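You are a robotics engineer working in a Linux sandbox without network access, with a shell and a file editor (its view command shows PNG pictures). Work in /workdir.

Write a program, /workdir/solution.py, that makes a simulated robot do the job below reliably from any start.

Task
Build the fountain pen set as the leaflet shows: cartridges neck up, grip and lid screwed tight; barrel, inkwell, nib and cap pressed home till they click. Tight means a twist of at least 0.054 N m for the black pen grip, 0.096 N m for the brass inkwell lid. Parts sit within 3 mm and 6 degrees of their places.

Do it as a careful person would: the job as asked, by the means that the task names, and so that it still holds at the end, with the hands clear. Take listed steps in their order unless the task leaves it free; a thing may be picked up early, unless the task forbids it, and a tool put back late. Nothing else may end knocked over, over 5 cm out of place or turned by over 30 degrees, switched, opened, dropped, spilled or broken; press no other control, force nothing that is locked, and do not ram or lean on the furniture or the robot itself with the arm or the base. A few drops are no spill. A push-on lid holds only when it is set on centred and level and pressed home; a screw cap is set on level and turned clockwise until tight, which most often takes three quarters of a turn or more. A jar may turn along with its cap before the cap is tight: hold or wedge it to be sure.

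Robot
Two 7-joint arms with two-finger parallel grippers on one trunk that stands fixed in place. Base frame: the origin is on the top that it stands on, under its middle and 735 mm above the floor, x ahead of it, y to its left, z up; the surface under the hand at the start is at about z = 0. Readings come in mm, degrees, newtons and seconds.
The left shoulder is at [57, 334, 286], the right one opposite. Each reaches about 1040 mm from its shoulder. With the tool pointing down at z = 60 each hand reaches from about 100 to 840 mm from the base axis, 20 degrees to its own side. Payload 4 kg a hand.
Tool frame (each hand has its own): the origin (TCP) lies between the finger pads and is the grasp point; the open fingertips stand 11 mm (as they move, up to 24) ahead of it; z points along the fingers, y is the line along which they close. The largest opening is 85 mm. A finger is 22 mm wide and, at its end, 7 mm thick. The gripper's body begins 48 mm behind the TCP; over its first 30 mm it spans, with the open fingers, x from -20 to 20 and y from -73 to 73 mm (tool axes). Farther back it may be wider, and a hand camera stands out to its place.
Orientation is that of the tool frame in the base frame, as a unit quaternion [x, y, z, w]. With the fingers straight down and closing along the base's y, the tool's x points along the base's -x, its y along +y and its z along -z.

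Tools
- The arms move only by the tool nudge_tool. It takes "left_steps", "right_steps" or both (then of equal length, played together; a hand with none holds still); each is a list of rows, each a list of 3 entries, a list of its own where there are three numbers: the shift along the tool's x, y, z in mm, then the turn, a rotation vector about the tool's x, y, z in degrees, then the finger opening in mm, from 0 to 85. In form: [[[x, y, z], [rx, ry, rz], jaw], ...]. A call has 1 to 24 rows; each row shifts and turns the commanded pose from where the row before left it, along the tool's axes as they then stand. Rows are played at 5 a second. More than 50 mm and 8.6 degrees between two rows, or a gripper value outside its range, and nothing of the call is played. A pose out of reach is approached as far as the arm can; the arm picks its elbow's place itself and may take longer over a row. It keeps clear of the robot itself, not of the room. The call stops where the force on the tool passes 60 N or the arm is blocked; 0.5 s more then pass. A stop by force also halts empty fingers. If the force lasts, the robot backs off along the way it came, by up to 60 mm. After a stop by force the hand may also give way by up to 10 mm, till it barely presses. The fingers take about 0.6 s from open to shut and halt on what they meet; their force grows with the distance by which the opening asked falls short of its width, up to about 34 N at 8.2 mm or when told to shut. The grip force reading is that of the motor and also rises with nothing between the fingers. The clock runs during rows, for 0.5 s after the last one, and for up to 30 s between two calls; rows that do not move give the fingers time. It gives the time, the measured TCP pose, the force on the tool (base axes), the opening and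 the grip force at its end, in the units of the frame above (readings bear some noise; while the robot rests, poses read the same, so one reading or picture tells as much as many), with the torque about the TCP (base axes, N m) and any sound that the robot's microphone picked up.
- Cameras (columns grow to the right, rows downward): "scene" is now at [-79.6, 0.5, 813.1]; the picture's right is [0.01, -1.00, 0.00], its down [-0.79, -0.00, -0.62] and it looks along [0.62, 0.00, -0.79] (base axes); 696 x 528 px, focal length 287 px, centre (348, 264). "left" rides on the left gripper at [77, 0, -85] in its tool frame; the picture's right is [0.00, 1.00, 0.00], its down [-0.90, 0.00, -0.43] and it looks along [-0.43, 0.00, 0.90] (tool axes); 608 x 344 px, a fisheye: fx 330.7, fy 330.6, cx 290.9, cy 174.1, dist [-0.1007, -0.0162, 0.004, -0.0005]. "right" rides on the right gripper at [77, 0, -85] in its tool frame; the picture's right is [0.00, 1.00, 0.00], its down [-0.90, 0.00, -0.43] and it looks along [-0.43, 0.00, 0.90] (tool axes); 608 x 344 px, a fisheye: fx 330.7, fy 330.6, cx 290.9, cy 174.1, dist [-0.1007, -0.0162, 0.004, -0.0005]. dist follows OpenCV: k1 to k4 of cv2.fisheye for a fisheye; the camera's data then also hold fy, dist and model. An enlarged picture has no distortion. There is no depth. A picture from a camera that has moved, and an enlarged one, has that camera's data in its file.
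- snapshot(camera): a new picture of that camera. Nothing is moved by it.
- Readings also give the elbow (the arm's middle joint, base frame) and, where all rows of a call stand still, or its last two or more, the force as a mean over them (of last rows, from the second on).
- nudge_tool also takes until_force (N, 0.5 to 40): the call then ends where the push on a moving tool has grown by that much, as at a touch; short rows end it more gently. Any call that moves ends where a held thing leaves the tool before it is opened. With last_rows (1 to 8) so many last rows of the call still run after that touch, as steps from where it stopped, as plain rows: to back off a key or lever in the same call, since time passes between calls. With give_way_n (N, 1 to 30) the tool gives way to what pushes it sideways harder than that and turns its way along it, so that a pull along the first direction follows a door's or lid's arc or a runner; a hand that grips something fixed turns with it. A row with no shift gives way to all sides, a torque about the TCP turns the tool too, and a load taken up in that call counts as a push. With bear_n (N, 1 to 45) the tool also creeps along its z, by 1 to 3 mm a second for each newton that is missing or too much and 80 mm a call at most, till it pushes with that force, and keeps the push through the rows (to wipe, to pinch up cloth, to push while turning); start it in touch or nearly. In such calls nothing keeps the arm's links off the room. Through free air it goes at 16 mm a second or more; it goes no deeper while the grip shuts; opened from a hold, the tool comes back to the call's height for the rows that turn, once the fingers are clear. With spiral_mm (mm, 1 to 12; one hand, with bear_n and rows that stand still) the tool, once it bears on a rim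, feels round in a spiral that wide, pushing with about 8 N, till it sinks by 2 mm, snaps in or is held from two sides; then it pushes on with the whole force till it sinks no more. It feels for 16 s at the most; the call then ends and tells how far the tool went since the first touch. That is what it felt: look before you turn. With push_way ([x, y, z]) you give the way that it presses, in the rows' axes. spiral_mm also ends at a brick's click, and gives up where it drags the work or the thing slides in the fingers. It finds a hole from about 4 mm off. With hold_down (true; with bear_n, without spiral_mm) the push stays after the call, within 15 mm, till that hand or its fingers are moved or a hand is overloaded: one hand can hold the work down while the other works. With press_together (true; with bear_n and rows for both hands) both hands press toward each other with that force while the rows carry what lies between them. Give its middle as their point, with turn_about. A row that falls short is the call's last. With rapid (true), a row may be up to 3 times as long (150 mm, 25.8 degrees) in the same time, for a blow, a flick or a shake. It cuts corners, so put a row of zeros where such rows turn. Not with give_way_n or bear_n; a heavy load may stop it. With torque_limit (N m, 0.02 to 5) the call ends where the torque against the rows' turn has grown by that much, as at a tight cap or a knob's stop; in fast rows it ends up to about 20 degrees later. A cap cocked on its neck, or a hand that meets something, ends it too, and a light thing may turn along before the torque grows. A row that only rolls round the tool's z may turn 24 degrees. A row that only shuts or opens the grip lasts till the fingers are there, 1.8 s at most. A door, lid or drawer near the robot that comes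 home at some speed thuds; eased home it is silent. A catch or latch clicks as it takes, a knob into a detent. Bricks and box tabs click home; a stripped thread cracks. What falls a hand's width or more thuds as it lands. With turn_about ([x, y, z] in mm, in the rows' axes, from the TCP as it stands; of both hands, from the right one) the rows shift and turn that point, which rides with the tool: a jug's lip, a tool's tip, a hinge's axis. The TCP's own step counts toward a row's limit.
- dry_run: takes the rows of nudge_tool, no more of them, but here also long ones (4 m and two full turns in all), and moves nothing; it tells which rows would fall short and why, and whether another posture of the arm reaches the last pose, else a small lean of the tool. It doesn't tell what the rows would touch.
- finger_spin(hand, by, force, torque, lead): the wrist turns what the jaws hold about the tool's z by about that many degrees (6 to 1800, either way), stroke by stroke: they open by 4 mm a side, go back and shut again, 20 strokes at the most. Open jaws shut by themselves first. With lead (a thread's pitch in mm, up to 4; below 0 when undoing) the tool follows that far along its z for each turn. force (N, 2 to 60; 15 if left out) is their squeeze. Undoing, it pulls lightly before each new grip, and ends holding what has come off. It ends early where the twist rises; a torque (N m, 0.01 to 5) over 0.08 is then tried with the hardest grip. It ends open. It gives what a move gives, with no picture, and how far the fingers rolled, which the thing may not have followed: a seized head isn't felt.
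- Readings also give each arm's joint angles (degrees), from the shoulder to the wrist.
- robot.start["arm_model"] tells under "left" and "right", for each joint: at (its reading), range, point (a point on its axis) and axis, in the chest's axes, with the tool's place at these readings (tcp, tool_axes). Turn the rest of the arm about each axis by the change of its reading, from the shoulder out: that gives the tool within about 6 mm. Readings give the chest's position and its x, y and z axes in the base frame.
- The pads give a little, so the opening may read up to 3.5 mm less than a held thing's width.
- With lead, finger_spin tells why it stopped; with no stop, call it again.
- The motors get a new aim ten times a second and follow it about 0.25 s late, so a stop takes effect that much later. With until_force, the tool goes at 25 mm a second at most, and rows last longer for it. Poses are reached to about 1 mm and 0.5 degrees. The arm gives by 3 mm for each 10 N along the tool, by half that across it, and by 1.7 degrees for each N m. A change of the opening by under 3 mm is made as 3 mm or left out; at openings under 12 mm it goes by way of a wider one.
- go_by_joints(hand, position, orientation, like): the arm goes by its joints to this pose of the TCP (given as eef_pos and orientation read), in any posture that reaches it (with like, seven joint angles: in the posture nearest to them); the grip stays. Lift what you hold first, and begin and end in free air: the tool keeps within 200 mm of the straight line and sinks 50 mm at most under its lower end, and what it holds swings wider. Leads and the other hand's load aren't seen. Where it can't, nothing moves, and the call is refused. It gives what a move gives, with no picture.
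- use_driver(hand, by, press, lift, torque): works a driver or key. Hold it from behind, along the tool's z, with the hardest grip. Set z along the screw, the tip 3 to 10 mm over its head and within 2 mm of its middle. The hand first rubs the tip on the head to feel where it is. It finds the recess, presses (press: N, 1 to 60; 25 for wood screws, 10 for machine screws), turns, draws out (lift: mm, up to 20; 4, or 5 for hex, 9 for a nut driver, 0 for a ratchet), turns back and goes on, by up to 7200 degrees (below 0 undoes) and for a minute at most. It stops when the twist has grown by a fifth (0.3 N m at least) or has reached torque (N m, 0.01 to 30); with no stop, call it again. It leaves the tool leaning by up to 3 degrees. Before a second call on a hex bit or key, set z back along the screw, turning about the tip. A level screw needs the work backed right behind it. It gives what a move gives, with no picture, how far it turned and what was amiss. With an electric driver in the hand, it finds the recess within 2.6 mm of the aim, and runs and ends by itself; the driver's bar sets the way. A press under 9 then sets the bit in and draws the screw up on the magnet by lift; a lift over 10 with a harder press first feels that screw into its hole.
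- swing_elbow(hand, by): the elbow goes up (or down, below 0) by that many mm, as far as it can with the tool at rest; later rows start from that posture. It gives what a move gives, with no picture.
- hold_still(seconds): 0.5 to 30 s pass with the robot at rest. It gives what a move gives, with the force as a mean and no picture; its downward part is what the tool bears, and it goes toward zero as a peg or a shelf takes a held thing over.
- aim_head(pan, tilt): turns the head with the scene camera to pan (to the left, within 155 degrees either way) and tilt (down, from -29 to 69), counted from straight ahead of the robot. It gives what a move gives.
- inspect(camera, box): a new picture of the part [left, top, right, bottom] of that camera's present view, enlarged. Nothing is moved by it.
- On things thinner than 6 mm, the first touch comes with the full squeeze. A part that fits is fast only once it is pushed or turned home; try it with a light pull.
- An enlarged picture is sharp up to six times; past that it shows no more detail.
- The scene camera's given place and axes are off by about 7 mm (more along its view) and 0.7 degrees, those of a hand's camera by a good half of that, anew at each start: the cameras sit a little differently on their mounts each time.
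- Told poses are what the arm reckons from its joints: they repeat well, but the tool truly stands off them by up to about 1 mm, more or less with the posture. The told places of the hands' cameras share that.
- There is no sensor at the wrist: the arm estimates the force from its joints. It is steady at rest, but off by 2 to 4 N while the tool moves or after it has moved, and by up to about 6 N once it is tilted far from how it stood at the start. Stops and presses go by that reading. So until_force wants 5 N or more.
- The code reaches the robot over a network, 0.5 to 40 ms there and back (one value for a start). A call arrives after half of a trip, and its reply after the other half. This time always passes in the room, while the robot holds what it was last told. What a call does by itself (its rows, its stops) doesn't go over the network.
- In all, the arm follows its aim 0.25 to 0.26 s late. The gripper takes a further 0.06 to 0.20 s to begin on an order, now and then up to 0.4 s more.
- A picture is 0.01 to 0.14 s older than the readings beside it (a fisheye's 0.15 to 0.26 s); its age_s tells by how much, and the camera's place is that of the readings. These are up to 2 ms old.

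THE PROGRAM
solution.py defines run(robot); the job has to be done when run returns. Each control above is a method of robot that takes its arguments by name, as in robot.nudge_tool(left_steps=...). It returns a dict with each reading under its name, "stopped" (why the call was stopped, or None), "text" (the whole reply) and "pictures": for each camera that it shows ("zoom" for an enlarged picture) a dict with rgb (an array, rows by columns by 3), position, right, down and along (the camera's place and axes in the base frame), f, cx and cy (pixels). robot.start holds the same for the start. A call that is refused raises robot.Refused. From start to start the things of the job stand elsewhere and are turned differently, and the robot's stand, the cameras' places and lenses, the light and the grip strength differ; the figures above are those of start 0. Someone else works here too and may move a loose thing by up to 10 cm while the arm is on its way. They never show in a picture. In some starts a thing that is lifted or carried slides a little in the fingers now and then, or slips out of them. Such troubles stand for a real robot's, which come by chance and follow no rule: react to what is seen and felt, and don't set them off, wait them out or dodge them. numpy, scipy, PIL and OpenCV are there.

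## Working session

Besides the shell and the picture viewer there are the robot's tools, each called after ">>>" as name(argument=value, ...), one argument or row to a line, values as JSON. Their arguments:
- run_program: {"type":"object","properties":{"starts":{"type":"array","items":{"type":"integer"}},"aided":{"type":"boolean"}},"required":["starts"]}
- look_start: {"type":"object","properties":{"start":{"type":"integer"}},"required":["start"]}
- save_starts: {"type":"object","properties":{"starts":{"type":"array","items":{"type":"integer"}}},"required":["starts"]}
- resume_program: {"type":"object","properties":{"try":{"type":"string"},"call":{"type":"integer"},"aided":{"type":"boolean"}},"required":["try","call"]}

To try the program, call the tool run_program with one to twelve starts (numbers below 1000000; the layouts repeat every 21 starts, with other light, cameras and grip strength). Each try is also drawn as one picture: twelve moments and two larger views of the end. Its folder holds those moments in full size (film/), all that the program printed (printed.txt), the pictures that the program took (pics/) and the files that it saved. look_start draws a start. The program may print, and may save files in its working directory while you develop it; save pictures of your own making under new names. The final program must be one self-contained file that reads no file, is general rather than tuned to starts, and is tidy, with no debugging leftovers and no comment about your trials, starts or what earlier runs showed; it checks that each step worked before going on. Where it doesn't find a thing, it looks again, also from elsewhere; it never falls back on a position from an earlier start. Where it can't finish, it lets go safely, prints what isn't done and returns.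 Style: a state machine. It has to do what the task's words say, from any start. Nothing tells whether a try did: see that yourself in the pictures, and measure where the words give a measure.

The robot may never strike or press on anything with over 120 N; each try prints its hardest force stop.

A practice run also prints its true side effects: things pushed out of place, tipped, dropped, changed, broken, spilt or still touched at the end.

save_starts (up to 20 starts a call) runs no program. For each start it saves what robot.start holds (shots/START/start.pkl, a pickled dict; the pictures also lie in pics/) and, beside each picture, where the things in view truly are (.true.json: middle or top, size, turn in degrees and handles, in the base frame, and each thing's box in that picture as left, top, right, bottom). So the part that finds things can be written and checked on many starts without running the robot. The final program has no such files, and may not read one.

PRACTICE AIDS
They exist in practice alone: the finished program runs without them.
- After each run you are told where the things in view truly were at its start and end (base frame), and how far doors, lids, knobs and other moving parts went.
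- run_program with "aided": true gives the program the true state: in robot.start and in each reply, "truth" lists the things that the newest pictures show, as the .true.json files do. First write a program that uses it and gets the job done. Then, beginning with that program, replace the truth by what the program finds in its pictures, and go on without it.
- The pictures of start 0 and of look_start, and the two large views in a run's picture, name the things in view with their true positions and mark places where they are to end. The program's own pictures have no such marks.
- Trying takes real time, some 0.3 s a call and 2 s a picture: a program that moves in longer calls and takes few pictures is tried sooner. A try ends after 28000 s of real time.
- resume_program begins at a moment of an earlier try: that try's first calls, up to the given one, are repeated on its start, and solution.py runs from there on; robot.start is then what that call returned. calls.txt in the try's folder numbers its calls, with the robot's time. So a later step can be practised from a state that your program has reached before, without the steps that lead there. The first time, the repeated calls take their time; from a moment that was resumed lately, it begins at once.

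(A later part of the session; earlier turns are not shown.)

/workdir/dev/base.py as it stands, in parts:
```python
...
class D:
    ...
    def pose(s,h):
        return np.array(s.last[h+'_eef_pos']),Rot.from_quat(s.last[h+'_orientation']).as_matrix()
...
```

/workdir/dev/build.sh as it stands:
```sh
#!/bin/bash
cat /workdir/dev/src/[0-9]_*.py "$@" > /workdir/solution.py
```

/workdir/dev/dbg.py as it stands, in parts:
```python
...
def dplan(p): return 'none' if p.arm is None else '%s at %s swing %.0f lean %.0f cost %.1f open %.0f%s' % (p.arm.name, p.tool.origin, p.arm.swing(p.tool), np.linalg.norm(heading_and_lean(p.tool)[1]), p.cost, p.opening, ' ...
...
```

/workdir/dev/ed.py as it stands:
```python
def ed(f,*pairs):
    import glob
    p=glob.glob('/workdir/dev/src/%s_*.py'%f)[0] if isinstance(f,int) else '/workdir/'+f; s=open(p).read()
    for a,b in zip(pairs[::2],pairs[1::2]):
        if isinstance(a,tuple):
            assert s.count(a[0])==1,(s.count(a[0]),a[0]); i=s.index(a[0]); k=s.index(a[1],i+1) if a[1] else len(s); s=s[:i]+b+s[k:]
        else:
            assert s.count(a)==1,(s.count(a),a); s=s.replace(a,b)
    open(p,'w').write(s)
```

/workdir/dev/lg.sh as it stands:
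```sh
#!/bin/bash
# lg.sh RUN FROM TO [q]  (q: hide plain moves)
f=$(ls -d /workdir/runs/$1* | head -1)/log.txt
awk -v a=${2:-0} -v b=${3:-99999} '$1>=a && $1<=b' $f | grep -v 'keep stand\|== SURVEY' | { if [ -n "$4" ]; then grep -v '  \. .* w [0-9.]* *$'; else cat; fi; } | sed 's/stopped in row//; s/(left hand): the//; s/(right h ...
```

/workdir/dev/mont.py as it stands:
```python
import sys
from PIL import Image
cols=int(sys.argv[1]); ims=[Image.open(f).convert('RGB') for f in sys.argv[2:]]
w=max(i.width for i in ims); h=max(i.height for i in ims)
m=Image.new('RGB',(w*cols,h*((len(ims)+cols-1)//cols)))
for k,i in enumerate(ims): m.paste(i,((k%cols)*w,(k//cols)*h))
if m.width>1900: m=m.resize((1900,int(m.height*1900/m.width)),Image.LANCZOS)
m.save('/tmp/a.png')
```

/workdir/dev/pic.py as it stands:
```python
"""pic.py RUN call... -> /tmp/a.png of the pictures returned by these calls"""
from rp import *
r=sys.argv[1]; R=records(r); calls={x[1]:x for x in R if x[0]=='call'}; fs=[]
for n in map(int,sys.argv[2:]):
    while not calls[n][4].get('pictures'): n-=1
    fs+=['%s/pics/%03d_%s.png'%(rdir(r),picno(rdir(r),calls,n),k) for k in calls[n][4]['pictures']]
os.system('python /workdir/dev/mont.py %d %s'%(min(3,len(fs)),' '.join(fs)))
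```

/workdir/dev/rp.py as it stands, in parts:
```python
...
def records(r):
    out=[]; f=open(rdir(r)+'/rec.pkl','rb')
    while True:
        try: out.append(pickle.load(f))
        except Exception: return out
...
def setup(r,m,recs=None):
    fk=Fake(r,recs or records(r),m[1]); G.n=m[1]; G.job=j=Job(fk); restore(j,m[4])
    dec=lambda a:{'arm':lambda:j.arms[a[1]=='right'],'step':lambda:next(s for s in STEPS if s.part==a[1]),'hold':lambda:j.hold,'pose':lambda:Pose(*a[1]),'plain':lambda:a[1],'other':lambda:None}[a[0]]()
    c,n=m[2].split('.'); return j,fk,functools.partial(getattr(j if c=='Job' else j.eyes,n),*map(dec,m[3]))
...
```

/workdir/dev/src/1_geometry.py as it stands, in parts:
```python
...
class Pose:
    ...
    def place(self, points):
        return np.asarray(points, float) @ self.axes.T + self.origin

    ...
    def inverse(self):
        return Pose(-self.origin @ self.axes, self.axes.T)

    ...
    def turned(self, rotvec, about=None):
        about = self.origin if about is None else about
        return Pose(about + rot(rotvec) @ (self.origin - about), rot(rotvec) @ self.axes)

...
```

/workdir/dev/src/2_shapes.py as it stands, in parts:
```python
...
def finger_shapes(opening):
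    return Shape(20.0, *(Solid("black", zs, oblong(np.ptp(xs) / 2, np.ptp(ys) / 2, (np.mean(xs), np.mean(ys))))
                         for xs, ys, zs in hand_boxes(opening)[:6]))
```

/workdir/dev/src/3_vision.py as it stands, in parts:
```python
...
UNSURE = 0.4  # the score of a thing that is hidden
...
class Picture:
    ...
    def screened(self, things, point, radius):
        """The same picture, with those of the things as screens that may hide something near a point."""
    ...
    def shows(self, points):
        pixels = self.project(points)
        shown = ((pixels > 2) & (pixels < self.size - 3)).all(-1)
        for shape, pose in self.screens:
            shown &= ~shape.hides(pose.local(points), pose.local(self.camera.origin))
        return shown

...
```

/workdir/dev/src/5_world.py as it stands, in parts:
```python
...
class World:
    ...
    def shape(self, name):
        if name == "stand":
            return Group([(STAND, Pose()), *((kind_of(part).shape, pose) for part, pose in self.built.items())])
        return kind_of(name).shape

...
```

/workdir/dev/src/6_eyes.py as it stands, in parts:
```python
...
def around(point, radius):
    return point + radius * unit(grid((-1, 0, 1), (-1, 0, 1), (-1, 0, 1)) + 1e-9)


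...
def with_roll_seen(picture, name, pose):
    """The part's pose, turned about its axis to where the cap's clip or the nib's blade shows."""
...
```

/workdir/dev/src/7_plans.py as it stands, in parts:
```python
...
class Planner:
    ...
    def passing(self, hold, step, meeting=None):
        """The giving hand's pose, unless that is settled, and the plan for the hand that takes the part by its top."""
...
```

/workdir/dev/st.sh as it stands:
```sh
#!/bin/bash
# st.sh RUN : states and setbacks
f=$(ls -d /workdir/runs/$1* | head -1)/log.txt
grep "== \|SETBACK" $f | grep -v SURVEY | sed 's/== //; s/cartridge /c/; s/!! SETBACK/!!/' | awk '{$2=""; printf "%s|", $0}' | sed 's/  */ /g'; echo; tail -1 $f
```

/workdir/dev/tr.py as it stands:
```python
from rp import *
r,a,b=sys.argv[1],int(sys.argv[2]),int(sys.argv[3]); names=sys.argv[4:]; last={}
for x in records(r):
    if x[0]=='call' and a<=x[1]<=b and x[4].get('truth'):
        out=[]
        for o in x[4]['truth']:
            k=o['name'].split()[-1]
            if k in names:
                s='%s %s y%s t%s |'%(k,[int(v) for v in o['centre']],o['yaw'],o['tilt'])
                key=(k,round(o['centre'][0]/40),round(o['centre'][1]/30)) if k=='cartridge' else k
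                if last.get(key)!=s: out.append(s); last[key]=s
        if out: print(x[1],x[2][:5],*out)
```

>>> run_program(
  starts=[33,15,16,17,18,46,50,54],
  aided=true,
)

```text
start 33: the program ran to its end; ended at 751 s after 417 calls; force stops 0; side effects: none; picture: runs/046_start33/film.png
truly, at the start (base frame, mm): green marble stand middle [243.0, 209.0, 33.0], turned -96.0 degrees; ink cartridge middle [227.0, -197.0, 46.0], turned -90.0 degrees; ink cartridge middle [226.0, -242.0, 46.0], turned -90.0 degrees; ink cartridge middle [226.0, -287.0, 46.0], turned -90.0 degrees; six-sided pen barrel middle [368.0, 29.0, 44.0], turned -90.0 degrees; black pen grip middle [436.0, -195.0, 16.0], turned -37.0 degrees; gold pen nib middle [368.0, 139.0, 30.0], turned -90.0 degrees; peach pen cap middle [333.0, 202.0, 17.0], turned 109.0 degrees; blue inkwell middle [303.0, -172.0, 29.0], turned -64.0 degrees; brass inkwell lid middle [237.0, -350.0, 16.0], turned 117.0 degrees; pen set leaflet middle [566.0, -47.0, 133.0], turned -90.0 degrees; cream craft board middle [298.0, -41.0, 12.0], turned -90.0 degrees
truly, at the end (base frame, mm): green marble stand middle [242.0, 209.0, 33.0], turned -96.0 degrees; ink cartridge middle [243.0, 209.0, 77.0], turned -96.0 degrees; ink cartridge middle [254.0, 149.0, 68.0], turned -126.0 degrees; ink cartridge middle [219.0, 154.0, 68.0], turned -67.0 degrees; six-sided pen barrel middle [242.0, 209.0, 66.0], turned -36.0 degrees; black pen grip middle [242.0, 209.0, 112.0], turned 160.0 degrees; gold pen nib middle [242.0, 209.0, 136.0], turned -96.0 degrees; peach pen cap middle [242.0, 208.0, 133.0], turned -96.0 degrees; blue inkwell middle [249.0, 267.0, 42.0], turned -6.0 degrees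; brass inkwell lid middle [249.0, 267.0, 61.0], turned -70.0 degrees; orange t-shirt middle [211.0, 537.0, 38.0], its own corners (two of the hem, then the upper outer ends) [[137.0, 537.0, 1.0], [210.0, 551.0, 1.0], [264.0, 444.0, 1.0], [161.0, 622.0, 1.0]], the middle of its top edge [290.0, 528.0, 7.0], 19% lying open
The barrel is in place.
The cartridge 1 is in place.
The grip is in place.
The nib is in place.
The cap is in place.
The inkwell is in place.
The lid is in place.
The cartridge 2 is in place.
The cartridge 3 is in place.
The pen set is built.

start 15: the program ran to its end; ended at 738 s after 402 calls; force stops 0; side effects: none; picture: runs/046_start15/film.png
truly, at the start (base frame, mm): green marble stand middle [309.0, 86.0, 33.0], turned -135.0 degrees; ink cartridge middle [285.0, -157.0, 46.0], turned -90.0 degrees; ink cartridge middle [285.0, -202.0, 46.0], turned -90.0 degrees; ink cartridge middle [285.0, -247.0, 46.0], turned -90.0 degrees; six-sided pen barrel middle [425.0, 70.0, 44.0], turned -90.0 degrees; black pen grip middle [442.0, 7.0, 16.0], turned 111.0 degrees; gold pen nib middle [425.0, 180.0, 30.0], turned -90.0 degrees; peach pen cap middle [426.0, 312.0, 17.0], turned 89.0 degrees; blue inkwell middle [432.0, -98.0, 29.0], turned 47.0 degrees; brass inkwell lid middle [365.0, -280.0, 16.0], turned 2.0 degrees; cream craft board middle [355.0, 0.0, 12.0], turned -90.0 degrees; pen set leaflet middle [627.0, -30.0, 133.0], turned -89.0 degrees
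truly, at the end (base frame, mm): green marble stand middle [310.0, 86.0, 33.0], turned -135.0 degrees; ink cartridge middle [310.0, 86.0, 77.0], turned -93.0 degrees; ink cartridge middle [281.0, 33.0, 68.0], turned -31.0 degrees; ink cartridge middle [256.0, 57.0, 68.0], turned -91.0 degrees; six-sided pen barrel middle [310.0, 86.0, 66.0], turned -137.0 degrees; black pen grip middle [310.0, 86.0, 112.0], turned -134.0 degrees; peach pen cap middle [309.0, 85.0, 133.0], turned -135.0 degrees; blue inkwell middle [351.0, 127.0, 42.0], turned 45.0 degrees; brass inkwell lid middle [351.0, 127.0, 61.0], turned 1.0 degrees; orange t-shirt middle [261.0, 587.0, 38.0], its own corners (two of the hem, then the upper outer ends) [[187.0, 587.0, 1.0], [260.0, 601.0, 1.0], [314.0, 494.0, 1.0], [211.0, 672.0, 1.0]], the middle of its top edge [340.0, 578.0, 7.0], 19% lying open
The barrel is in place.
The cartridge 1 is in place.
The grip is in place.
The nib is in place.
The cap is in place.
The inkwell is in place.
The lid is in place.
The cartridge 2 is in place.
The cartridge 3 is in place.
The pen set is built.

start 16: the program ran to its end; ended at 734 s after 403 calls; force stops 0; side effects: none; picture: runs/046_start16/film.png
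truly, at the start (base frame, mm): green marble stand middle [249.0, 107.0, 33.0], turned 104.0 degrees; ink cartridge middle [230.0, -108.0, 46.0], turned -90.0 degrees; ink cartridge middle [230.0, -153.0, 46.0], turned -90.0 degrees; ink cartridge middle [230.0, -198.0, 46.0], turned -90.0 degrees; six-sided pen barrel middle [371.0, 119.0, 44.0], turned -90.0 degrees; black pen grip middle [438.0, 120.0, 16.0], turned 17.0 degrees; gold pen nib middle [371.0, 229.0, 30.0], turned -90.0 degrees; peach pen cap middle [285.0, 287.0, 17.0], turned 123.0 degrees; blue inkwell middle [387.0, 54.0, 29.0], turned -94.0 degrees; brass inkwell lid middle [385.0, -256.0, 16.0], turned 134.0 degrees; pen set leaflet middle [572.0, 22.0, 133.0], turned -90.0 degrees; cream craft board middle [301.0, 49.0, 12.0], turned -90.0 degrees
truly, at the end (base frame, mm): green marble stand middle [249.0, 106.0, 33.0], turned 104.0 degrees; ink cartridge middle [249.0, 106.0, 77.0], turned -92.0 degrees; ink cartridge middle [218.0, 158.0, 68.0], turned -16.0 degrees; ink cartridge middle [252.0, 166.0, 68.0], turned 148.0 degrees; six-sided pen barrel middle [249.0, 106.0, 66.0], turned -136.0 degrees; black pen grip middle [249.0, 106.0, 112.0], turned -131.0 degrees; gold pen nib middle [249.0, 106.0, 136.0], turned 105.0 degrees; peach pen cap middle [249.0, 107.0, 133.0], turned 104.0 degrees; blue inkwell middle [262.0, 50.0, 42.0], turned -166.0 degrees; brass inkwell lid middle [262.0, 50.0, 61.0], turned 169.0 degrees; orange t-shirt middle [211.0, 637.0, 38.0], its own corners (two of the hem, then the upper outer ends) [[138.0, 637.0, 1.0], [210.0, 651.0, 1.0], [264.0, 544.0, 1.0], [162.0, 722.0, 1.0]], the middle of its top edge [290.0, 628.0, 7.0], 19% lying open
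The barrel is in place.
The cartridge 1 is in place.
The grip is in place.
The nib is in place.
The cap is in place.
The inkwell is in place.
The lid is in place.
The cartridge 2 is in place.
The cartridge 3 is in place.
The pen set is built.

start 17: the program ran to its end; ended at 711 s after 391 calls; force stops 0; side effects: none; picture: runs/046_start17/film.png
truly, at the start (base frame, mm): green marble stand middle [247.0, 150.0, 33.0], turned 156.0 degrees; ink cartridge middle [235.0, -207.0, 46.0], turned -90.0 degrees; ink cartridge middle [235.0, -252.0, 46.0], turned -90.0 degrees; ink cartridge middle [235.0, -297.0, 46.0], turned -90.0 degrees; six-sided pen barrel middle [375.0, 20.0, 44.0], turned -90.0 degrees; black pen grip middle [408.0, -192.0, 16.0], turned 149.0 degrees; gold pen nib middle [375.0, 130.0, 30.0], turned -90.0 degrees; peach pen cap middle [397.0, 240.0, 17.0], turned 24.0 degrees; blue inkwell middle [428.0, -76.0, 29.0], turned -168.0 degrees; brass inkwell lid middle [329.0, -367.0, 16.0], turned -117.0 degrees; pen set leaflet middle [576.0, -16.0, 133.0], turned -91.0 degrees; cream craft board middle [305.0, -50.0, 12.0], turned -90.0 degrees
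truly, at the end (base frame, mm): green marble stand middle [247.0, 149.0, 33.0], turned 155.0 degrees; ink cartridge middle [247.0, 149.0, 77.0], turned -86.0 degrees; ink cartridge middle [187.0, 157.0, 68.0], turned -86.0 degrees; ink cartridge middle [201.0, 189.0, 68.0], turned -161.0 degrees; six-sided pen barrel middle [247.0, 149.0, 66.0], turned -86.0 degrees; black pen grip middle [247.0, 149.0, 112.0], turned -133.0 degrees; peach pen cap middle [246.0, 150.0, 133.0], turned 156.0 degrees; blue inkwell middle [299.0, 125.0, 42.0], turned -115.0 degrees; brass inkwell lid middle [299.0, 125.0, 61.0], turned -111.0 degrees; orange t-shirt middle [211.0, 537.0, 38.0], its own corners (two of the hem, then the upper outer ends) [[138.0, 537.0, 1.0], [210.0, 551.0, 1.0], [264.0, 444.0, 1.0], [162.0, 622.0, 1.0]], the middle of its top edge [290.0, 528.0, 7.0], 19% lying open
The barrel is in place.
The cartridge 1 is in place.
The grip is in place.
The nib is in place.
The cap is in place.
The inkwell is in place.
The lid is in place.
The cartridge 2 is in place.
The cartridge 3 is in place.
The pen set is built.

start 18: the program ran to its end; ended at 752 s after 404 calls; force stops 0; side effects: none; picture: runs/046_start18/film.png
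truly, at the start (base frame, mm): green marble stand middle [241.0, 91.0, 33.0], turned 143.0 degrees; ink cartridge middle [235.0, -107.0, 46.0], turned -90.0 degrees; ink cartridge middle [235.0, -152.0, 46.0], turned -90.0 degrees; ink cartridge middle [235.0, -197.0, 46.0], turned -90.0 degrees; six-sided pen barrel middle [375.0, 120.0, 44.0], turned -90.0 degrees; black pen grip middle [409.0, 128.0, 16.0], turned -22.0 degrees; gold pen nib middle [375.0, 230.0, 30.0], turned -90.0 degrees; peach pen cap middle [415.0, 310.0, 17.0], turned -76.0 degrees; blue inkwell middle [421.0, -19.0, 29.0], turned 145.0 degrees; brass inkwell lid middle [299.0, -193.0, 16.0], turned -117.0 degrees; pen set leaflet middle [576.0, 25.0, 133.0], turned -91.0 degrees; cream craft board middle [305.0, 50.0, 12.0], turned -90.0 degrees
truly, at the end (base frame, mm): green marble stand middle [242.0, 92.0, 33.0], turned 143.0 degrees; ink cartridge middle [242.0, 92.0, 78.0], turned -83.0 degrees; ink cartridge middle [186.0, 113.0, 68.0], turned -97.0 degrees; ink cartridge middle [207.0, 140.0, 68.0], turned -173.0 degrees; six-sided pen barrel middle [242.0, 92.0, 66.0], turned -98.0 degrees; black pen grip middle [242.0, 92.0, 112.0], turned -126.0 degrees; peach pen cap middle [241.0, 92.0, 133.0], turned 142.0 degrees; blue inkwell middle [288.0, 57.0, 42.0], turned 143.0 degrees; brass inkwell lid middle [288.0, 57.0, 61.0], turned -112.0 degrees; orange t-shirt middle [211.0, 637.0, 38.0], its own corners (two of the hem, then the upper outer ends) [[138.0, 637.0, 1.0], [210.0, 651.0, 1.0], [264.0, 544.0, 1.0], [162.0, 722.0, 1.0]], the middle of its top edge [290.0, 628.0, 7.0], 19% lying open
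The barrel is in place.
The cartridge 1 is in place.
The grip is in place.
The nib is in place.
The cap is in place.
The inkwell is in place.
PICK: the lid slipped out of the fingers
The lid is in place.
The cartridge 2 is in place.
The cartridge 3 is in place.
The pen set is built.

start 46: the program ran to its end; ended at 799 s after 430 calls; force stops 0; side effects: none; picture: runs/046_start46/film.png
truly, at the start (base frame, mm): green marble stand middle [239.0, 84.0, 33.0], turned 6.0 degrees; ink cartridge middle [235.0, -107.0, 46.0], turned -90.0 degrees; ink cartridge middle [235.0, -152.0, 46.0], turned -90.0 degrees; ink cartridge middle [235.0, -197.0, 46.0], turned -90.0 degrees; six-sided pen barrel middle [375.0, 120.0, 44.0], turned -90.0 degrees; black pen grip middle [445.0, -19.0, 16.0], turned 175.0 degrees; gold pen nib middle [375.0, 230.0, 30.0], turned -90.0 degrees; peach pen cap middle [240.0, 176.0, 17.0], turned -135.0 degrees; blue inkwell middle [287.0, 203.0, 29.0], turned -179.0 degrees; brass inkwell lid middle [406.0, -250.0, 16.0], turned 57.0 degrees; pen set leaflet middle [572.0, 33.0, 133.0], turned -90.0 degrees; cream craft board middle [305.0, 50.0, 12.0], turned -90.0 degrees; orange t-shirt middle [211.0, 637.0, 38.0], its own corners (two of the hem, then the upper outer ends) [[138.0, 637.0, 1.0], [210.0, 651.0, 1.0], [264.0, 544.0, 1.0], [162.0, 722.0, 1.0]], the middle of its top edge [290.0, 628.0, 7.0], 19% lying open
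truly, at the end (base frame, mm): green marble stand middle [239.0, 83.0, 33.0], turned 6.0 degrees; ink cartridge middle [238.0, 83.0, 77.0], turned -85.0 degrees; ink cartridge middle [294.0, 106.0, 68.0], turned -84.0 degrees; ink cartridge middle [298.0, 72.0, 68.0], turned -144.0 degrees; six-sided pen barrel middle [239.0, 83.0, 66.0], turned -174.0 degrees; black pen grip middle [239.0, 83.0, 112.0], turned -139.0 degrees; gold pen nib middle [239.0, 83.0, 136.0], turned 6.0 degrees; peach pen cap middle [240.0, 83.0, 133.0], turned 5.0 degrees; blue inkwell middle [181.0, 77.0, 42.0], turned 7.0 degrees; brass inkwell lid middle [181.0, 77.0, 61.0], turned 109.0 degrees; orange t-shirt middle [211.0, 637.0, 38.0], its own corners (two of the hem, then the upper outer ends) [[138.0, 637.0, 1.0], [210.0, 651.0, 1.0], [264.0, 544.0, 1.0], [162.0, 722.0, 1.0]], the middle of its top edge [290.0, 628.0, 7.0], 19% lying open
The barrel is in place.
The cartridge 1 is in place.
The grip is in place.
The nib is in place.
EXAMINE: the cap is nowhere in sight
The cap is in place.
The inkwell is in place.
The lid is in place.
The cartridge 2 is in place.
The cartridge 3 is in place.
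The pen set is built.

start 50: the program ran to its end; ended at 969 s after 520 calls; force stops 0; side effects: none; picture: runs/046_start50/film.png
truly, at the start (base frame, mm): green marble stand middle [288.0, 180.0, 33.0], turned -89.0 degrees; ink cartridge middle [253.0, -196.0, 46.0], turned -94.0 degrees; ink cartridge middle [250.0, -241.0, 46.0], turned -94.0 degrees; ink cartridge middle [246.0, -286.0, 46.0], turned -94.0 degrees; six-sided pen barrel middle [408.0, 21.0, 44.0], turned -94.0 degrees; black pen grip middle [320.0, -196.0, 16.0], turned 7.0 degrees; gold pen nib middle [416.0, 130.0, 30.0], turned -94.0 degrees; peach pen cap middle [406.0, 211.0, 17.0], turned 134.0 degrees; blue inkwell middle [458.0, -80.0, 29.0], turned 28.0 degrees; brass inkwell lid middle [354.0, -359.0, 16.0], turned -44.0 degrees; pen set leaflet middle [630.0, -72.0, 133.0], turned -89.0 degrees; cream craft board middle [334.0, -44.0, 12.0], turned -94.0 degrees; orange t-shirt middle [261.0, 537.0, 38.0], its own corners (two of the hem, then the upper outer ends) [[188.0, 537.0, 1.0], [260.0, 551.0, 1.0], [314.0, 444.0, 1.0], [212.0, 622.0, 1.0]], the middle of its top edge [340.0, 528.0, 7.0], 19% lying open
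truly, at the end (base frame, mm): green marble stand middle [288.0, 180.0, 33.0], turned -89.0 degrees; ink cartridge middle [287.0, 180.0, 77.0], turned -87.0 degrees; ink cartridge middle [306.0, 122.0, 68.0], turned -134.0 degrees; ink cartridge middle [271.0, 122.0, 68.0], turned -149.0 degrees; six-sided pen barrel middle [287.0, 180.0, 66.0], turned -88.0 degrees; black pen grip middle [288.0, 180.0, 112.0], turned -136.0 degrees; gold pen nib middle [288.0, 180.0, 136.0], turned -89.0 degrees; peach pen cap middle [288.0, 179.0, 133.0], turned -89.0 degrees; blue inkwell middle [286.0, 238.0, 42.0], turned 91.0 degrees; brass inkwell lid middle [286.0, 238.0, 61.0], turned 17.0 degrees; orange t-shirt middle [261.0, 537.0, 38.0], its own corners (two of the hem, then the upper outer ends) [[188.0, 537.0, 1.0], [260.0, 551.0, 1.0], [314.0, 444.0, 1.0], [212.0, 622.0, 1.0]], the middle of its top edge [340.0, 528.0, 7.0], 19% lying open
The barrel is in place.
The cartridge 1 is in place.
The grip is in place.
The nib is in place.
HAND_OVER: the right hand met something on its way to the cap
HAND_OVER: the right hand met something on its way to the cap
HAND_OVER: the right hand met something on its way to the cap
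INSERT: the cap slipped out of the fingers
The cap is in place.
The inkwell is in place.
The lid is in place.
The cartridge 2 is in place.
The cartridge 3 is in place.
The pen set is built.

start 54: the program ran to its end; ended at 757 s after 400 calls; force stops 0; side effects: none; picture: runs/046_start54/film.png
truly, at the start (base frame, mm): green marble stand middle [243.0, 209.0, 33.0], turned -96.0 degrees; ink cartridge middle [227.0, -197.0, 46.0], turned -90.0 degrees; ink cartridge middle [226.0, -242.0, 46.0], turned -90.0 degrees; ink cartridge middle [226.0, -287.0, 46.0], turned -90.0 degrees; six-sided pen barrel middle [368.0, 29.0, 44.0], turned -90.0 degrees; black pen grip middle [436.0, -195.0, 16.0], turned -37.0 degrees; gold pen nib middle [369.0, 139.0, 30.0], turned -90.0 degrees; peach pen cap middle [333.0, 202.0, 17.0], turned 109.0 degrees; blue inkwell middle [303.0, -172.0, 29.0], turned -65.0 degrees; brass inkwell lid middle [237.0, -350.0, 16.0], turned 117.0 degrees; pen set leaflet middle [566.0, -47.0, 133.0], turned -90.0 degrees; cream craft board middle [298.0, -41.0, 12.0], turned -90.0 degrees; orange t-shirt middle [211.0, 537.0, 38.0], its own corners (two of the hem, then the upper outer ends) [[138.0, 537.0, 1.0], [210.0, 551.0, 1.0], [264.0, 444.0, 1.0], [162.0, 622.0, 1.0]], the middle of its top edge [290.0, 528.0, 7.0], 19% lying open
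truly, at the end (base frame, mm): green marble stand middle [243.0, 208.0, 33.0], turned -97.0 degrees; ink cartridge middle [243.0, 208.0, 77.0], turned -98.0 degrees; ink cartridge middle [253.0, 149.0, 68.0], turned -127.0 degrees; ink cartridge middle [219.0, 153.0, 68.0], turned -157.0 degrees; six-sided pen barrel middle [243.0, 208.0, 66.0], turned -38.0 degrees; black pen grip middle [243.0, 208.0, 112.0], turned 159.0 degrees; gold pen nib middle [243.0, 209.0, 136.0], turned -97.0 degrees; peach pen cap middle [243.0, 207.0, 133.0], turned -98.0 degrees; blue inkwell middle [250.0, 266.0, 42.0], turned -7.0 degrees; brass inkwell lid middle [250.0, 266.0, 61.0], turned -55.0 degrees; orange t-shirt middle [211.0, 537.0, 38.0], its own corners (two of the hem, then the upper outer ends) [[138.0, 537.0, 1.0], [210.0, 551.0, 1.0], [264.0, 444.0, 1.0], [162.0, 622.0, 1.0]], the middle of its top edge [290.0, 528.0, 7.0], 19% lying open
The barrel is in place.
The cartridge 1 is in place.
The grip is in place.
The nib is in place.
The cap is in place.
EXAMINE: the inkwell is nowhere in sight
The inkwell is in place.
The lid is in place.
The cartridge 2 is in place.
The cartridge 3 is in place.
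The pen set is built.
```

```bash
cd /workdir/dev; export OMP_NUM_THREADS=1; python ok.py 046; ./st.sh 046_start50 | grep -o "[0-9]* PICK cap.*CHECK cap"; ./lg.sh 046_start50 205 345 q | grep -v "host off\|keep st" | cut -c1-150 | head -75
```

```text
046_start15 totals [1077.0, 721.0] {'snap': 5, 'pop': 1} Fmax 25 stand moved 1 |
046_start16 totals [1077.0, 743.0] {'snap': 5, 'pop': 1} Fmax 27 stand moved 1 |
046_start17 totals [1079.0, 718.0] {'snap': 5, 'pop': 1} Fmax 27 stand moved 1 |
046_start18 totals [1077.0, 720.0] {'snap': 5, 'pop': 1} Fmax 26 stand moved 1 |
046_start33 totals [1079.0, 735.0] {'snap': 5, 'pop': 1} Fmax 26 stand moved 1 |
046_start46 totals [1075.0, 720.0] {'snap': 4} Fmax 26 stand moved 1 |
046_start50 totals [1098.0, 720.0] {'snap': 6, 'thud': 1, 'pop': 2} Fmax 29 stand moved 0 |
046_start54 totals [1079.0, 720.0] {'snap': 4} Fmax 26 stand moved 1 |
187 PICK cap|195 SET_DOWN cap|203 PICK cap|215 HAND_OVER cap|224 !! the right hand met something on its way to the cap|224 RECOVER cap|231 HAND_OVER cap|239 !! the right hand met something on its way to the cap|239 RECOVER cap|245 HAND_OVER cap|252 !! the right hand met something on its way to the cap|252 RECOVER cap|258 SET_DOWN cap|269 PICK cap|276 HAND_OVER cap|294 INSERT cap|295 !! the cap slipped out of the fingers|295 RECOVER cap|303 PICK cap|311 HAND_OVER cap|329 INSERT cap|344 CHECK cap
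 206 389 keep cap 0.72 [286.7 -72. 17.3] err [ 0.3 -0.5 0.1] tilt 91/90 yaw 49.5/139.0
 206 389 plan pick left at [287.4 -71.2 34.3] swing -70 lean 0 cost 6.2 open 32
 211 404 keep cap 0.84 [287.4 -71.8 17.4] err [ 1. -0.3 0.1] tilt 91/90 yaw 49.2/139.0
 211 404 plan pick left at [288. -71. 34.3] swing -70 lean 0 cost 5.5 open 32
 215 411 == HAND_OVER cap
 215 411 plan pass [350. 0. 130.] right at [350. -44.1 149.8] swing -14 lean 45 cost 5.2 open 32
 219 420 in_hand cap 0.31 moved [ 6.5 -0.1 -0. ] [-0. -1.3 0. ] err [-1.1 12.8 4.4] tilt 44/92 yaw -23.5/1.0 seen yaw -23.5
 219 420 plan pass [350. 0.4 129.1] right at [349.8 -38.4 145.1] swing -16 lean 44 cost 5.2 open 32
 223 428 offered cap 0.34 moved [0. 0. 0.] [0. 0. 0.] err [-1.1 12.8 4.4] tilt 44/92 yaw -23.5/1.0
 223 428 plan pass [350. 0.4 129.1] right at [349.8 -38.4 145.1] swing -16 lean 44 cost 4.9 open 32
 224 431 r 10 {'uf': 12.0} [350.9 -51.6 158.8] F [ 0.2 -1.2 1.5] w 32.3 8 TOUCH 
 224 431 !! SETBACK the right hand met something on its way to the cap
 224 431 == RECOVER cap
 231 448 == HAND_OVER cap
 231 448 plan pass [350. 0. 130.] right at [349.9 -39. 145.5] swing -16 lean 45 cost 10.2 open 32
 235 456 in_hand cap 0.25 moved [-0.1 0. -0. ] [ 0. -0. -0.] err [-0.7 11.9 8. ] tilt 45/100 yaw -23.1/4.0 seen yaw -23.1
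 235 456 plan pass [350.3 0.5 129.9] right at [350.3 -38.5 145.6] swing -16 lean 45 cost 10.2 open 32
 238 463 offered cap 0.34 moved [0. 0. 0.] [0. 0. 0.] err [-0.7 12.9 8. ] tilt 45/100 yaw -23.1/4.0
 238 463 plan pass [350.3 0.5 129.9] right at [350.3 -38.5 145.6] swing -16 lean 45 cost 9.9 open 32
 239 466 r 11 {'uf': 12.0} [352.2 -47.1 153.8] F [ 0.6 -1. 2.2] w 32.3 11 TOUCH 
 239 466 !! SETBACK the right hand met something on its way to the cap
 239 466 == RECOVER cap
 245 480 == HAND_OVER cap
 245 480 plan pass [350. 0. 130.] right at [350. -39. 145.6] swing -16 lean 45 cost 13.2 open 32
 248 487 in_hand cap 0.24 moved [ 0.1 0.1 -0. ] [ 0. -0.1 -0. ] err [ 0.1 12.7 9.8] tilt 44/107 yaw -23.3/6.0 seen yaw -23.3
 248 487 plan pass [350.1 0.2 129.8] right at [350. -38.6 145.4] swing -16 lean 44 cost 13.2 open 32
 251 494 offered cap 0.29 moved [0. 0. 0.] [0. 0. 0.] err [ 0.1 12.7 9.8] tilt 44/106 yaw -23.3/6.0
 251 494 plan pass [350.1 0.2 129.8] right at [350. -38.6 145.4] swing -16 lean 44 cost 12.9 open 32
 252 497 r 11 {'uf': 12.0} [351. -44.7 150. ] F [-0.2 0.6 0. ] w 32.3 11 TOUCH 
 252 497 !! SETBACK the right hand met something on its way to the cap
 252 497 == RECOVER cap
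 258 511 == SET_DOWN cap
 261 520 l 13 {'uf': 12.0} [315. -42.6 68.8] F [ 0.4 -0.2 -0.2] w 16.3 10 TOUCH 
 262 522 l 19 {'uf': 7.0} [314.8 -41.2 67.6] F [ 0.6 -0.9 0.9] w 16.0 4 TOUCH 
 269 531 keep cap 0.39 [322.9 -59.9 17.3] err [-4. 8.2 0.1] tilt 90/90 yaw 121.0/-149.0
 269 531 keep cap 0.65 [327. -66.6 17.3] err [0.5 1.7 0.1] tilt 91/90 yaw 120.1/-149.0
 269 531 == PICK cap
 269 531 plan pick right at [326.5 -65.8 34.3] swing 75 lean 0 cost 7.2 open 32
 272 538 keep cap 0.73 [325.5 -68. 17.3] err [-1.1 0.3 0.1] tilt 91/90 yaw 120.3/-149.0
 272 538 plan pick right at [325. -67.2 34.3] swing 75 lean 0 cost 6.6 open 32
 276 546 == HAND_OVER cap
 276 546 plan pass [350. 0. 130.] left at [350. 44.1 149.8] swing 73 lean 45 cost 5.1 open 32
 279 549 in_hand cap 0.66 moved [-0.4 0.1 0. ] [0.1 4.7 0. ] err [-0.8 -1. 1.4] tilt 40/45 yaw 90.4/149.0 seen yaw 90.4
 279 549 plan pass [348.4 0.4 130.8] left at [348.1 41.3 153. ] swing 78 lean 40 cost 5.2 open 32
 282 556 offered cap 0.71 moved [-5.7 -0.3 -1. ] [34.3 -3. -1.5] err [-1. -4.6 -2.9] tilt 43/45 yaw 133.7/149.0
 282 556 plan pass [348.4 0.4 130.8] left at [347.9 38.5 148. ] swing 111 lean 43 cost 6.4 open 32
 285 559 offered cap 0.56 moved [ 0.7 1.5 -0.3] [19.7 0.7 0.3] err [ 0.8 -4.5 -2. ] tilt 43/45 yaw 152.0/149.0
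 285 559 plan pass [348.4 0.4 130.8] left at [350. 38.5 149. ] swing 130 lean 43 cost 7.1 open 32
 288 562 offered cap 0.67 moved [1.2 0.2 0.2] [-4.7 -0.6 0.4] err [ 1.2 -3.4 -1.5] tilt 43/45 yaw 147.9/150.0
 288 562 plan pass [348.4 0.4 130.8] left at [350.4 39.7 149.3] swing 125 lean 43 cost 6.7 open 32
 294 578 == INSERT cap
 295 580 l 24 [337.1 66. 207.1] F [0.4 1.4 0.9] w 0.0 9 held thing left the tool; the comman ['heard: thud']
 295 580 !! SETBACK the cap slipped out of the fingers
 295 580 == RECOVER cap
 303 587 keep cap 0.68 [344.6 55.8 17.3] err [0.7 0.7 0.1] tilt 91/90 yaw 87.6/178.0
 303 587 survey cpu 9
 303 587 == PICK cap
 303 587 plan pick right at [344.6 56.8 34.3] swing 34 lean 0 cost 7.0 open 32
 307 605 keep cap 0.71 [343.5 55.8 17.3] err [-0.7 0.8 0.1] tilt 91/90 yaw 88.4/178.0
 307 605 plan pick right at [343.5 56.8 34.3] swing 35 lean 0 cost 6.3 open 32
 311 613 == HAND_OVER cap
 311 613 plan pass [350. 0. 130.] left at [350. 44.1 149.8] swing 73 lean 45 cost 5.1 open 32
 314 616 in_hand cap 0.66 moved [-0.1 -0.3 -0.1] [0.1 0.9 0. ] err [-0.9 -0.3 2.5] tilt 45/45 yaw 90.0/147.0 seen yaw 90.0
 314 616 plan pass [349.3 0.6 130. ] left at [349.1 44.2 150.1] swing 74 lean 45 cost 5.1 open 32
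 317 622 offered cap 0.73 moved [0.2 1.6 2.5] [35.5 -0. 0.4] err [1. 1.7 0.9] tilt 45/45 yaw 134.9/147.0
 317 622 plan pass [349.3 0.6 130. ] left at [351.2 46.2 148.4] swing 108 lean 45 cost 6.3 open 32
 320 626 offered cap 0.65 moved [ 1.2 -0.4 0.2] [11.5 -0.5 -0.4] err [0.4 2.9 1.4] tilt 45/45 yaw 89.7/147.0
 320 626 plan pass [349.3 0.6 130. ] left at [350.5 47.5 148.8] swing 119 lean 45 cost 6.6 open 32
 323 628 offered cap 0.67 moved [ 1. -0.3 0.5] [-0.3 -0.3 -0.3] err [-0. 4.1 1.6] tilt 46/45 yaw 90.1/147.0
 323 628 plan pass [349.3 0.6 130. ] left at [349.9 48.8 149. ] swing 119 lean 46 cost 6.3 open 32
 329 646 == INSERT cap
 333 656 in_hand cap 0.52 moved [-0.4 -0.1 0. ] [ 0.3 -0.4 -0.2] err [-1.3 0.5 2.8] tilt 0/1 yaw -88.6/-88.0 seen yaw -88.1
 336 664 l 3 {'uf': 7.0} [287.9 179.9 156.4] F [-1.6 -1.2 0.8] w 16.0 3 TOUCH 
 336 664 feel_in True foot 101.3
 340 668 l 2 [289. 179.1 154.7] F [-3.6 0.6 27. ] w 16.0 ['heard: snap']
```

```bash
cd /workdir/dev; export OMP_NUM_THREADS=1; python tr.py 046_start50 211 226 cap | cut -c1-70; ./lg.sh 046_start50 212 218 | cut -c1-110; python pic.py 046_start50 211 219 223
```

```text
211 inspe cap [304, -51, 17] y139.0 t90 |
214 nudge cap [304, -52, 27] y139.0 t90 |
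215 nudge cap [304, -53, 46] y162.0 t137 |
216 nudge cap [310, -46, 96] y-46.0 t118 |
217 nudge cap [351, -38, 127] y1.0 t92 |
224 nudge cap [352, -34, 119] y5.0 t101 |
 212 407 l 9 {'uf': 12.0} [287.7 -71.4 34.1] F [ 0.1 -0.3 0.6] w 33.1 
 213 409 l 3 [287.7 -71.4 34.2] F [ 0.2 -0.2 0.9] w 16.0 
 214 410 l 2 [287.4 -71.6 44.4] F [-0.1 -0.3 -0.6] w 16.0 
 215 411 l 6 [288.7 -70.9 74.5] F [ 0.3 0.2 -1.7] w 16.0 
 215 411 == HAND_OVER cap
 215 411 plan pass [350. 0. 130.] right at [350. -44.1 149.8] swing -14 lean 45 cost 5.2 open 32
 216 417 l 24 [331.2 -21.1 113.3] F [-0.1 0.5 -1.8] w 16.0 
 217 419 l 10 [349.5 0. 129.5] F [-0.1 0.5 -0.8] w 16.0 
```

View /tmp/a.png

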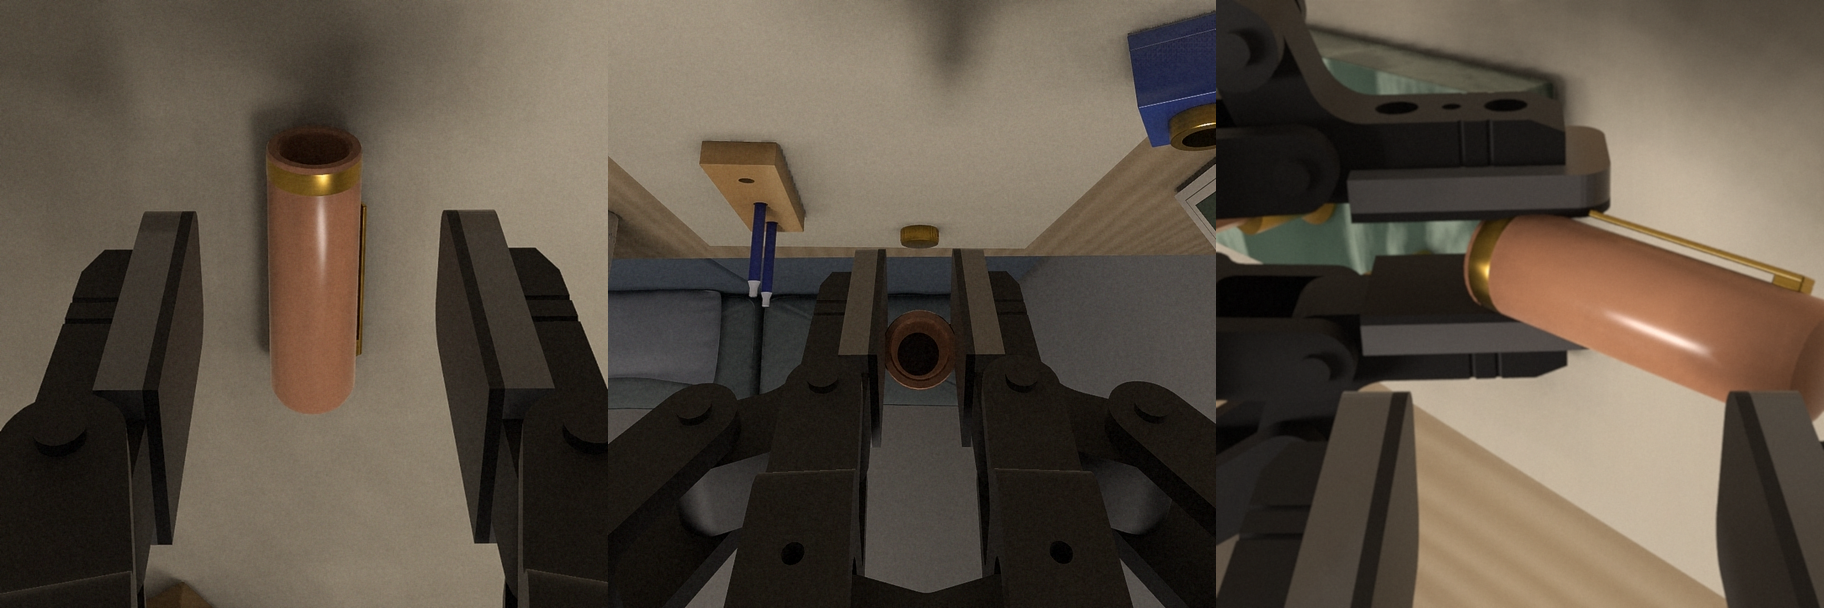

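```bash
cd /workdir/dev; export OMP_NUM_THREADS=1; cat /workdir/runs/04[2-6]*/log.txt | awk '/ offered /{a[$4]=a[$4]" "$5} END{for(k in a){n=split(a[k],v," "); s=""; for(i=1;i<=n;i++) if(v[i]<0.58) s=s" "v[i]; print k,n,"low:",s}}'
python - <<'EOF'
from ed import ed
ed(6,'''        """Corrects the pose of a part that is held out to the taking hand, as that hand's camera sees it."""
''','''        """Corrects the pose of a part that is held out, as the taking hand's camera sees it. Tells whether it shows."""
''',
'''around(middle, shape.span / 2 + 15))
        picture = picture.screened([(finger_shapes(hold.arm.width), offer)], middle, 100)
        swung = [pose.turned(turn * offer.axes[:, 1], offer.place(20 * Z)) for turn in range(-18, 19, 3)]
''','''around(middle, shape.span / 2 + 25))
        picture = picture.screened([(finger_shapes(hold.arm.width), offer)], middle, 100)
        swung = [pose.turned(turn * offer.axes[:, 1], offer.place(17 * Z)) for turn in range(-75, 76, 3)]
''',
'''        if fit.score > UNSURE + 0.05:
            hold.part = offer.inverse() @ (with_roll_seen(picture, "cap", fit.pose) if hold.name == "cap" else fit.pose)
''','''        if fit.score < UNSURE + 0.05:
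            return False
        hold.part = offer.inverse() @ (with_roll_seen(picture, "cap", fit.pose) if hold.name == "cap" else fit.pose)
        return True
''')
EOF
python - <<'EOF' 2>&1 | cut -c1-150
from rp import *
for r in ['046_start50','046_start15','046_start46','045_start35','043_start12']:
    R=records(r)
    for m in [x for x in R if x[0]=='mark' and x[2]=='Eyes.offered'][:(5 if '50' in r else 3)]:
        j,fk,f=setup(r,m,R); t=time.process_time(); res=f(); print(r,res,'slant %.0f cpu %.0f'%(j.hold.slant,time.process_time()-t))
        if j.hold.slant>110 and '50' in r: print('    same offer',dplan(j.planner.passing(j.hold,j.step,f.args[2])[1]),'| new',dplan(j.planner.passing(j.hold,j.step)[1]))
EOF
```

```text
cap 55 low:  0.50 0.57 0.56 0.56 0.48 0.57 0.34 0.34 0.29 0.56
lid 2 low: 
grip 23 low: 
  94   161   offered grip 0.74 moved [0.7 2.1 1.2] [ 0.  -0.9 -0.4] err [-0.   1.7  0.5] tilt 46/47 yaw 91.1/-89.0
046_start50 True slant 94 cpu 1
 223   428   offered cap 0.73 moved [-14.2  -1.7  -7.8] [-1.1 43.2 -2.9] err [-1.4  0.2  1.8] tilt 87/92 yaw -87.1/1.0
046_start50 True slant 132 cpu 1
    same offer right at [350.6 -56.8 129.8] swing 8 lean 87 cost 5.2 open 32 | new right at [350.7 -53.2 186. ] swing 2 lean 66 cost 5.3 open 32
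 238   463   offered cap 0.75 moved [-15.2  -1.2  -8. ] [-1.1 50.4 -1.4] err [-1.1 -0.2  2.8] tilt 95/100 yaw -88.3/4.0
046_start50 True slant 140 cpu 1
    same offer right at [350.5 -57.3 125.2] swing 7 lean 95 cost 5.2 open 32 | new right at [350.1 -54.4 185.2] swing 3 lean 70 cost 5.3 open 32
 251   494   offered cap 0.54 moved [-14.1  -0.5  -8.3] [ 78.8  47.8 -43.7] err [-0.5  1.3 -0.4] tilt 104/106 yaw -90.3/6.0
046_start50 True slant 149 cpu 1
    same offer right at [349.1 -58.7 122.4] swing -82 lean 89 cost 9.7 open 32 | new right at [349.4 -54.5 181.3] swing -84 lean 75 cost 7.7 open 32
 282   556   offered cap 0.71 moved [-5.9 -0.3 -1.1] [34.4 -3.  -1.5] err [-1.  -4.8 -3. ] tilt 43/45 yaw 133.8/149.0
046_start50 True slant 89 cpu 1
 113   190   offered grip 0.66 moved [ 1.7 -1.3  0.6] [-0.  -1.   0.8] err [0.4 1.2 0.6] tilt 47/47 yaw 89.0/-90.0
046_start15 True slant 94 cpu 1
 212   395   offered cap 0.50 moved [-0.4 -1.2  0.5] [48.9  1.1  5.5] err [-0.4  0.1  0.2] tilt 49/49 yaw 90.2/139.0
046_start15 True slant 98 cpu 1
 215   398   offered cap 0.68 moved [ 1.9 -0.4  0.8] [-2.4 -0.9 -1.5] err [-1.3  2.2  0.7] tilt 50/49 yaw 91.7/139.0
046_start15 True slant 99 cpu 1
 106   196   offered grip 0.70 moved [2.2 1.7 2.2] [-0.   0.3 -0.8] err [0.7 1.5 0.4] tilt 43/42 yaw 90.3/-90.0
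046_start46 True slant 86 cpu 1
 235   468   offered cap 0.74 moved [1.2 0.5 1.1] [39.   7.1  0.9] err [ 1.4 -0.6  0.3] tilt 43/45 yaw 138.0/145.0
046_start46 True slant 88 cpu 1
 238   472   offered cap 0.63 moved [ 1.3 -0.   0. ] [ 7.4 -1.3  0.1] err [1.6 1.7 1. ] tilt 45/45 yaw 145.8/145.0
046_start46 True slant 90 cpu 1
 110   180   offered grip 0.69 moved [ 0.7  0.1 -0.6] [ 0.1 -0.3 -2.2] err [0.8 0.2 0.6] tilt 47/47 yaw 92.9/-88.0
045_start35 True slant 94 cpu 1
 221   400   offered cap 0.67 moved [-1.8  0.1 -0.7] [-32.7   0.1   0.7] err [1.7 0.6 1.5] tilt 45/45 yaw 89.3/145.0
045_start35 True slant 91 cpu 1
 224   403   offered cap 0.66 moved [-0.9 -0.4  0.4] [-12.3   0.3  -0.5] err [1.8 1.6 1.7] tilt 46/45 yaw 90.2/145.0
045_start35 True slant 91 cpu 1
 648  1302   offered lid 0.79 moved [0.7 1.  0.8] [-1.   0.8  0. ] err [-1.7  0.1  0.1] tilt 89/91 yaw -90.7/-180.0
043_start12 True slant 179 cpu 1
```

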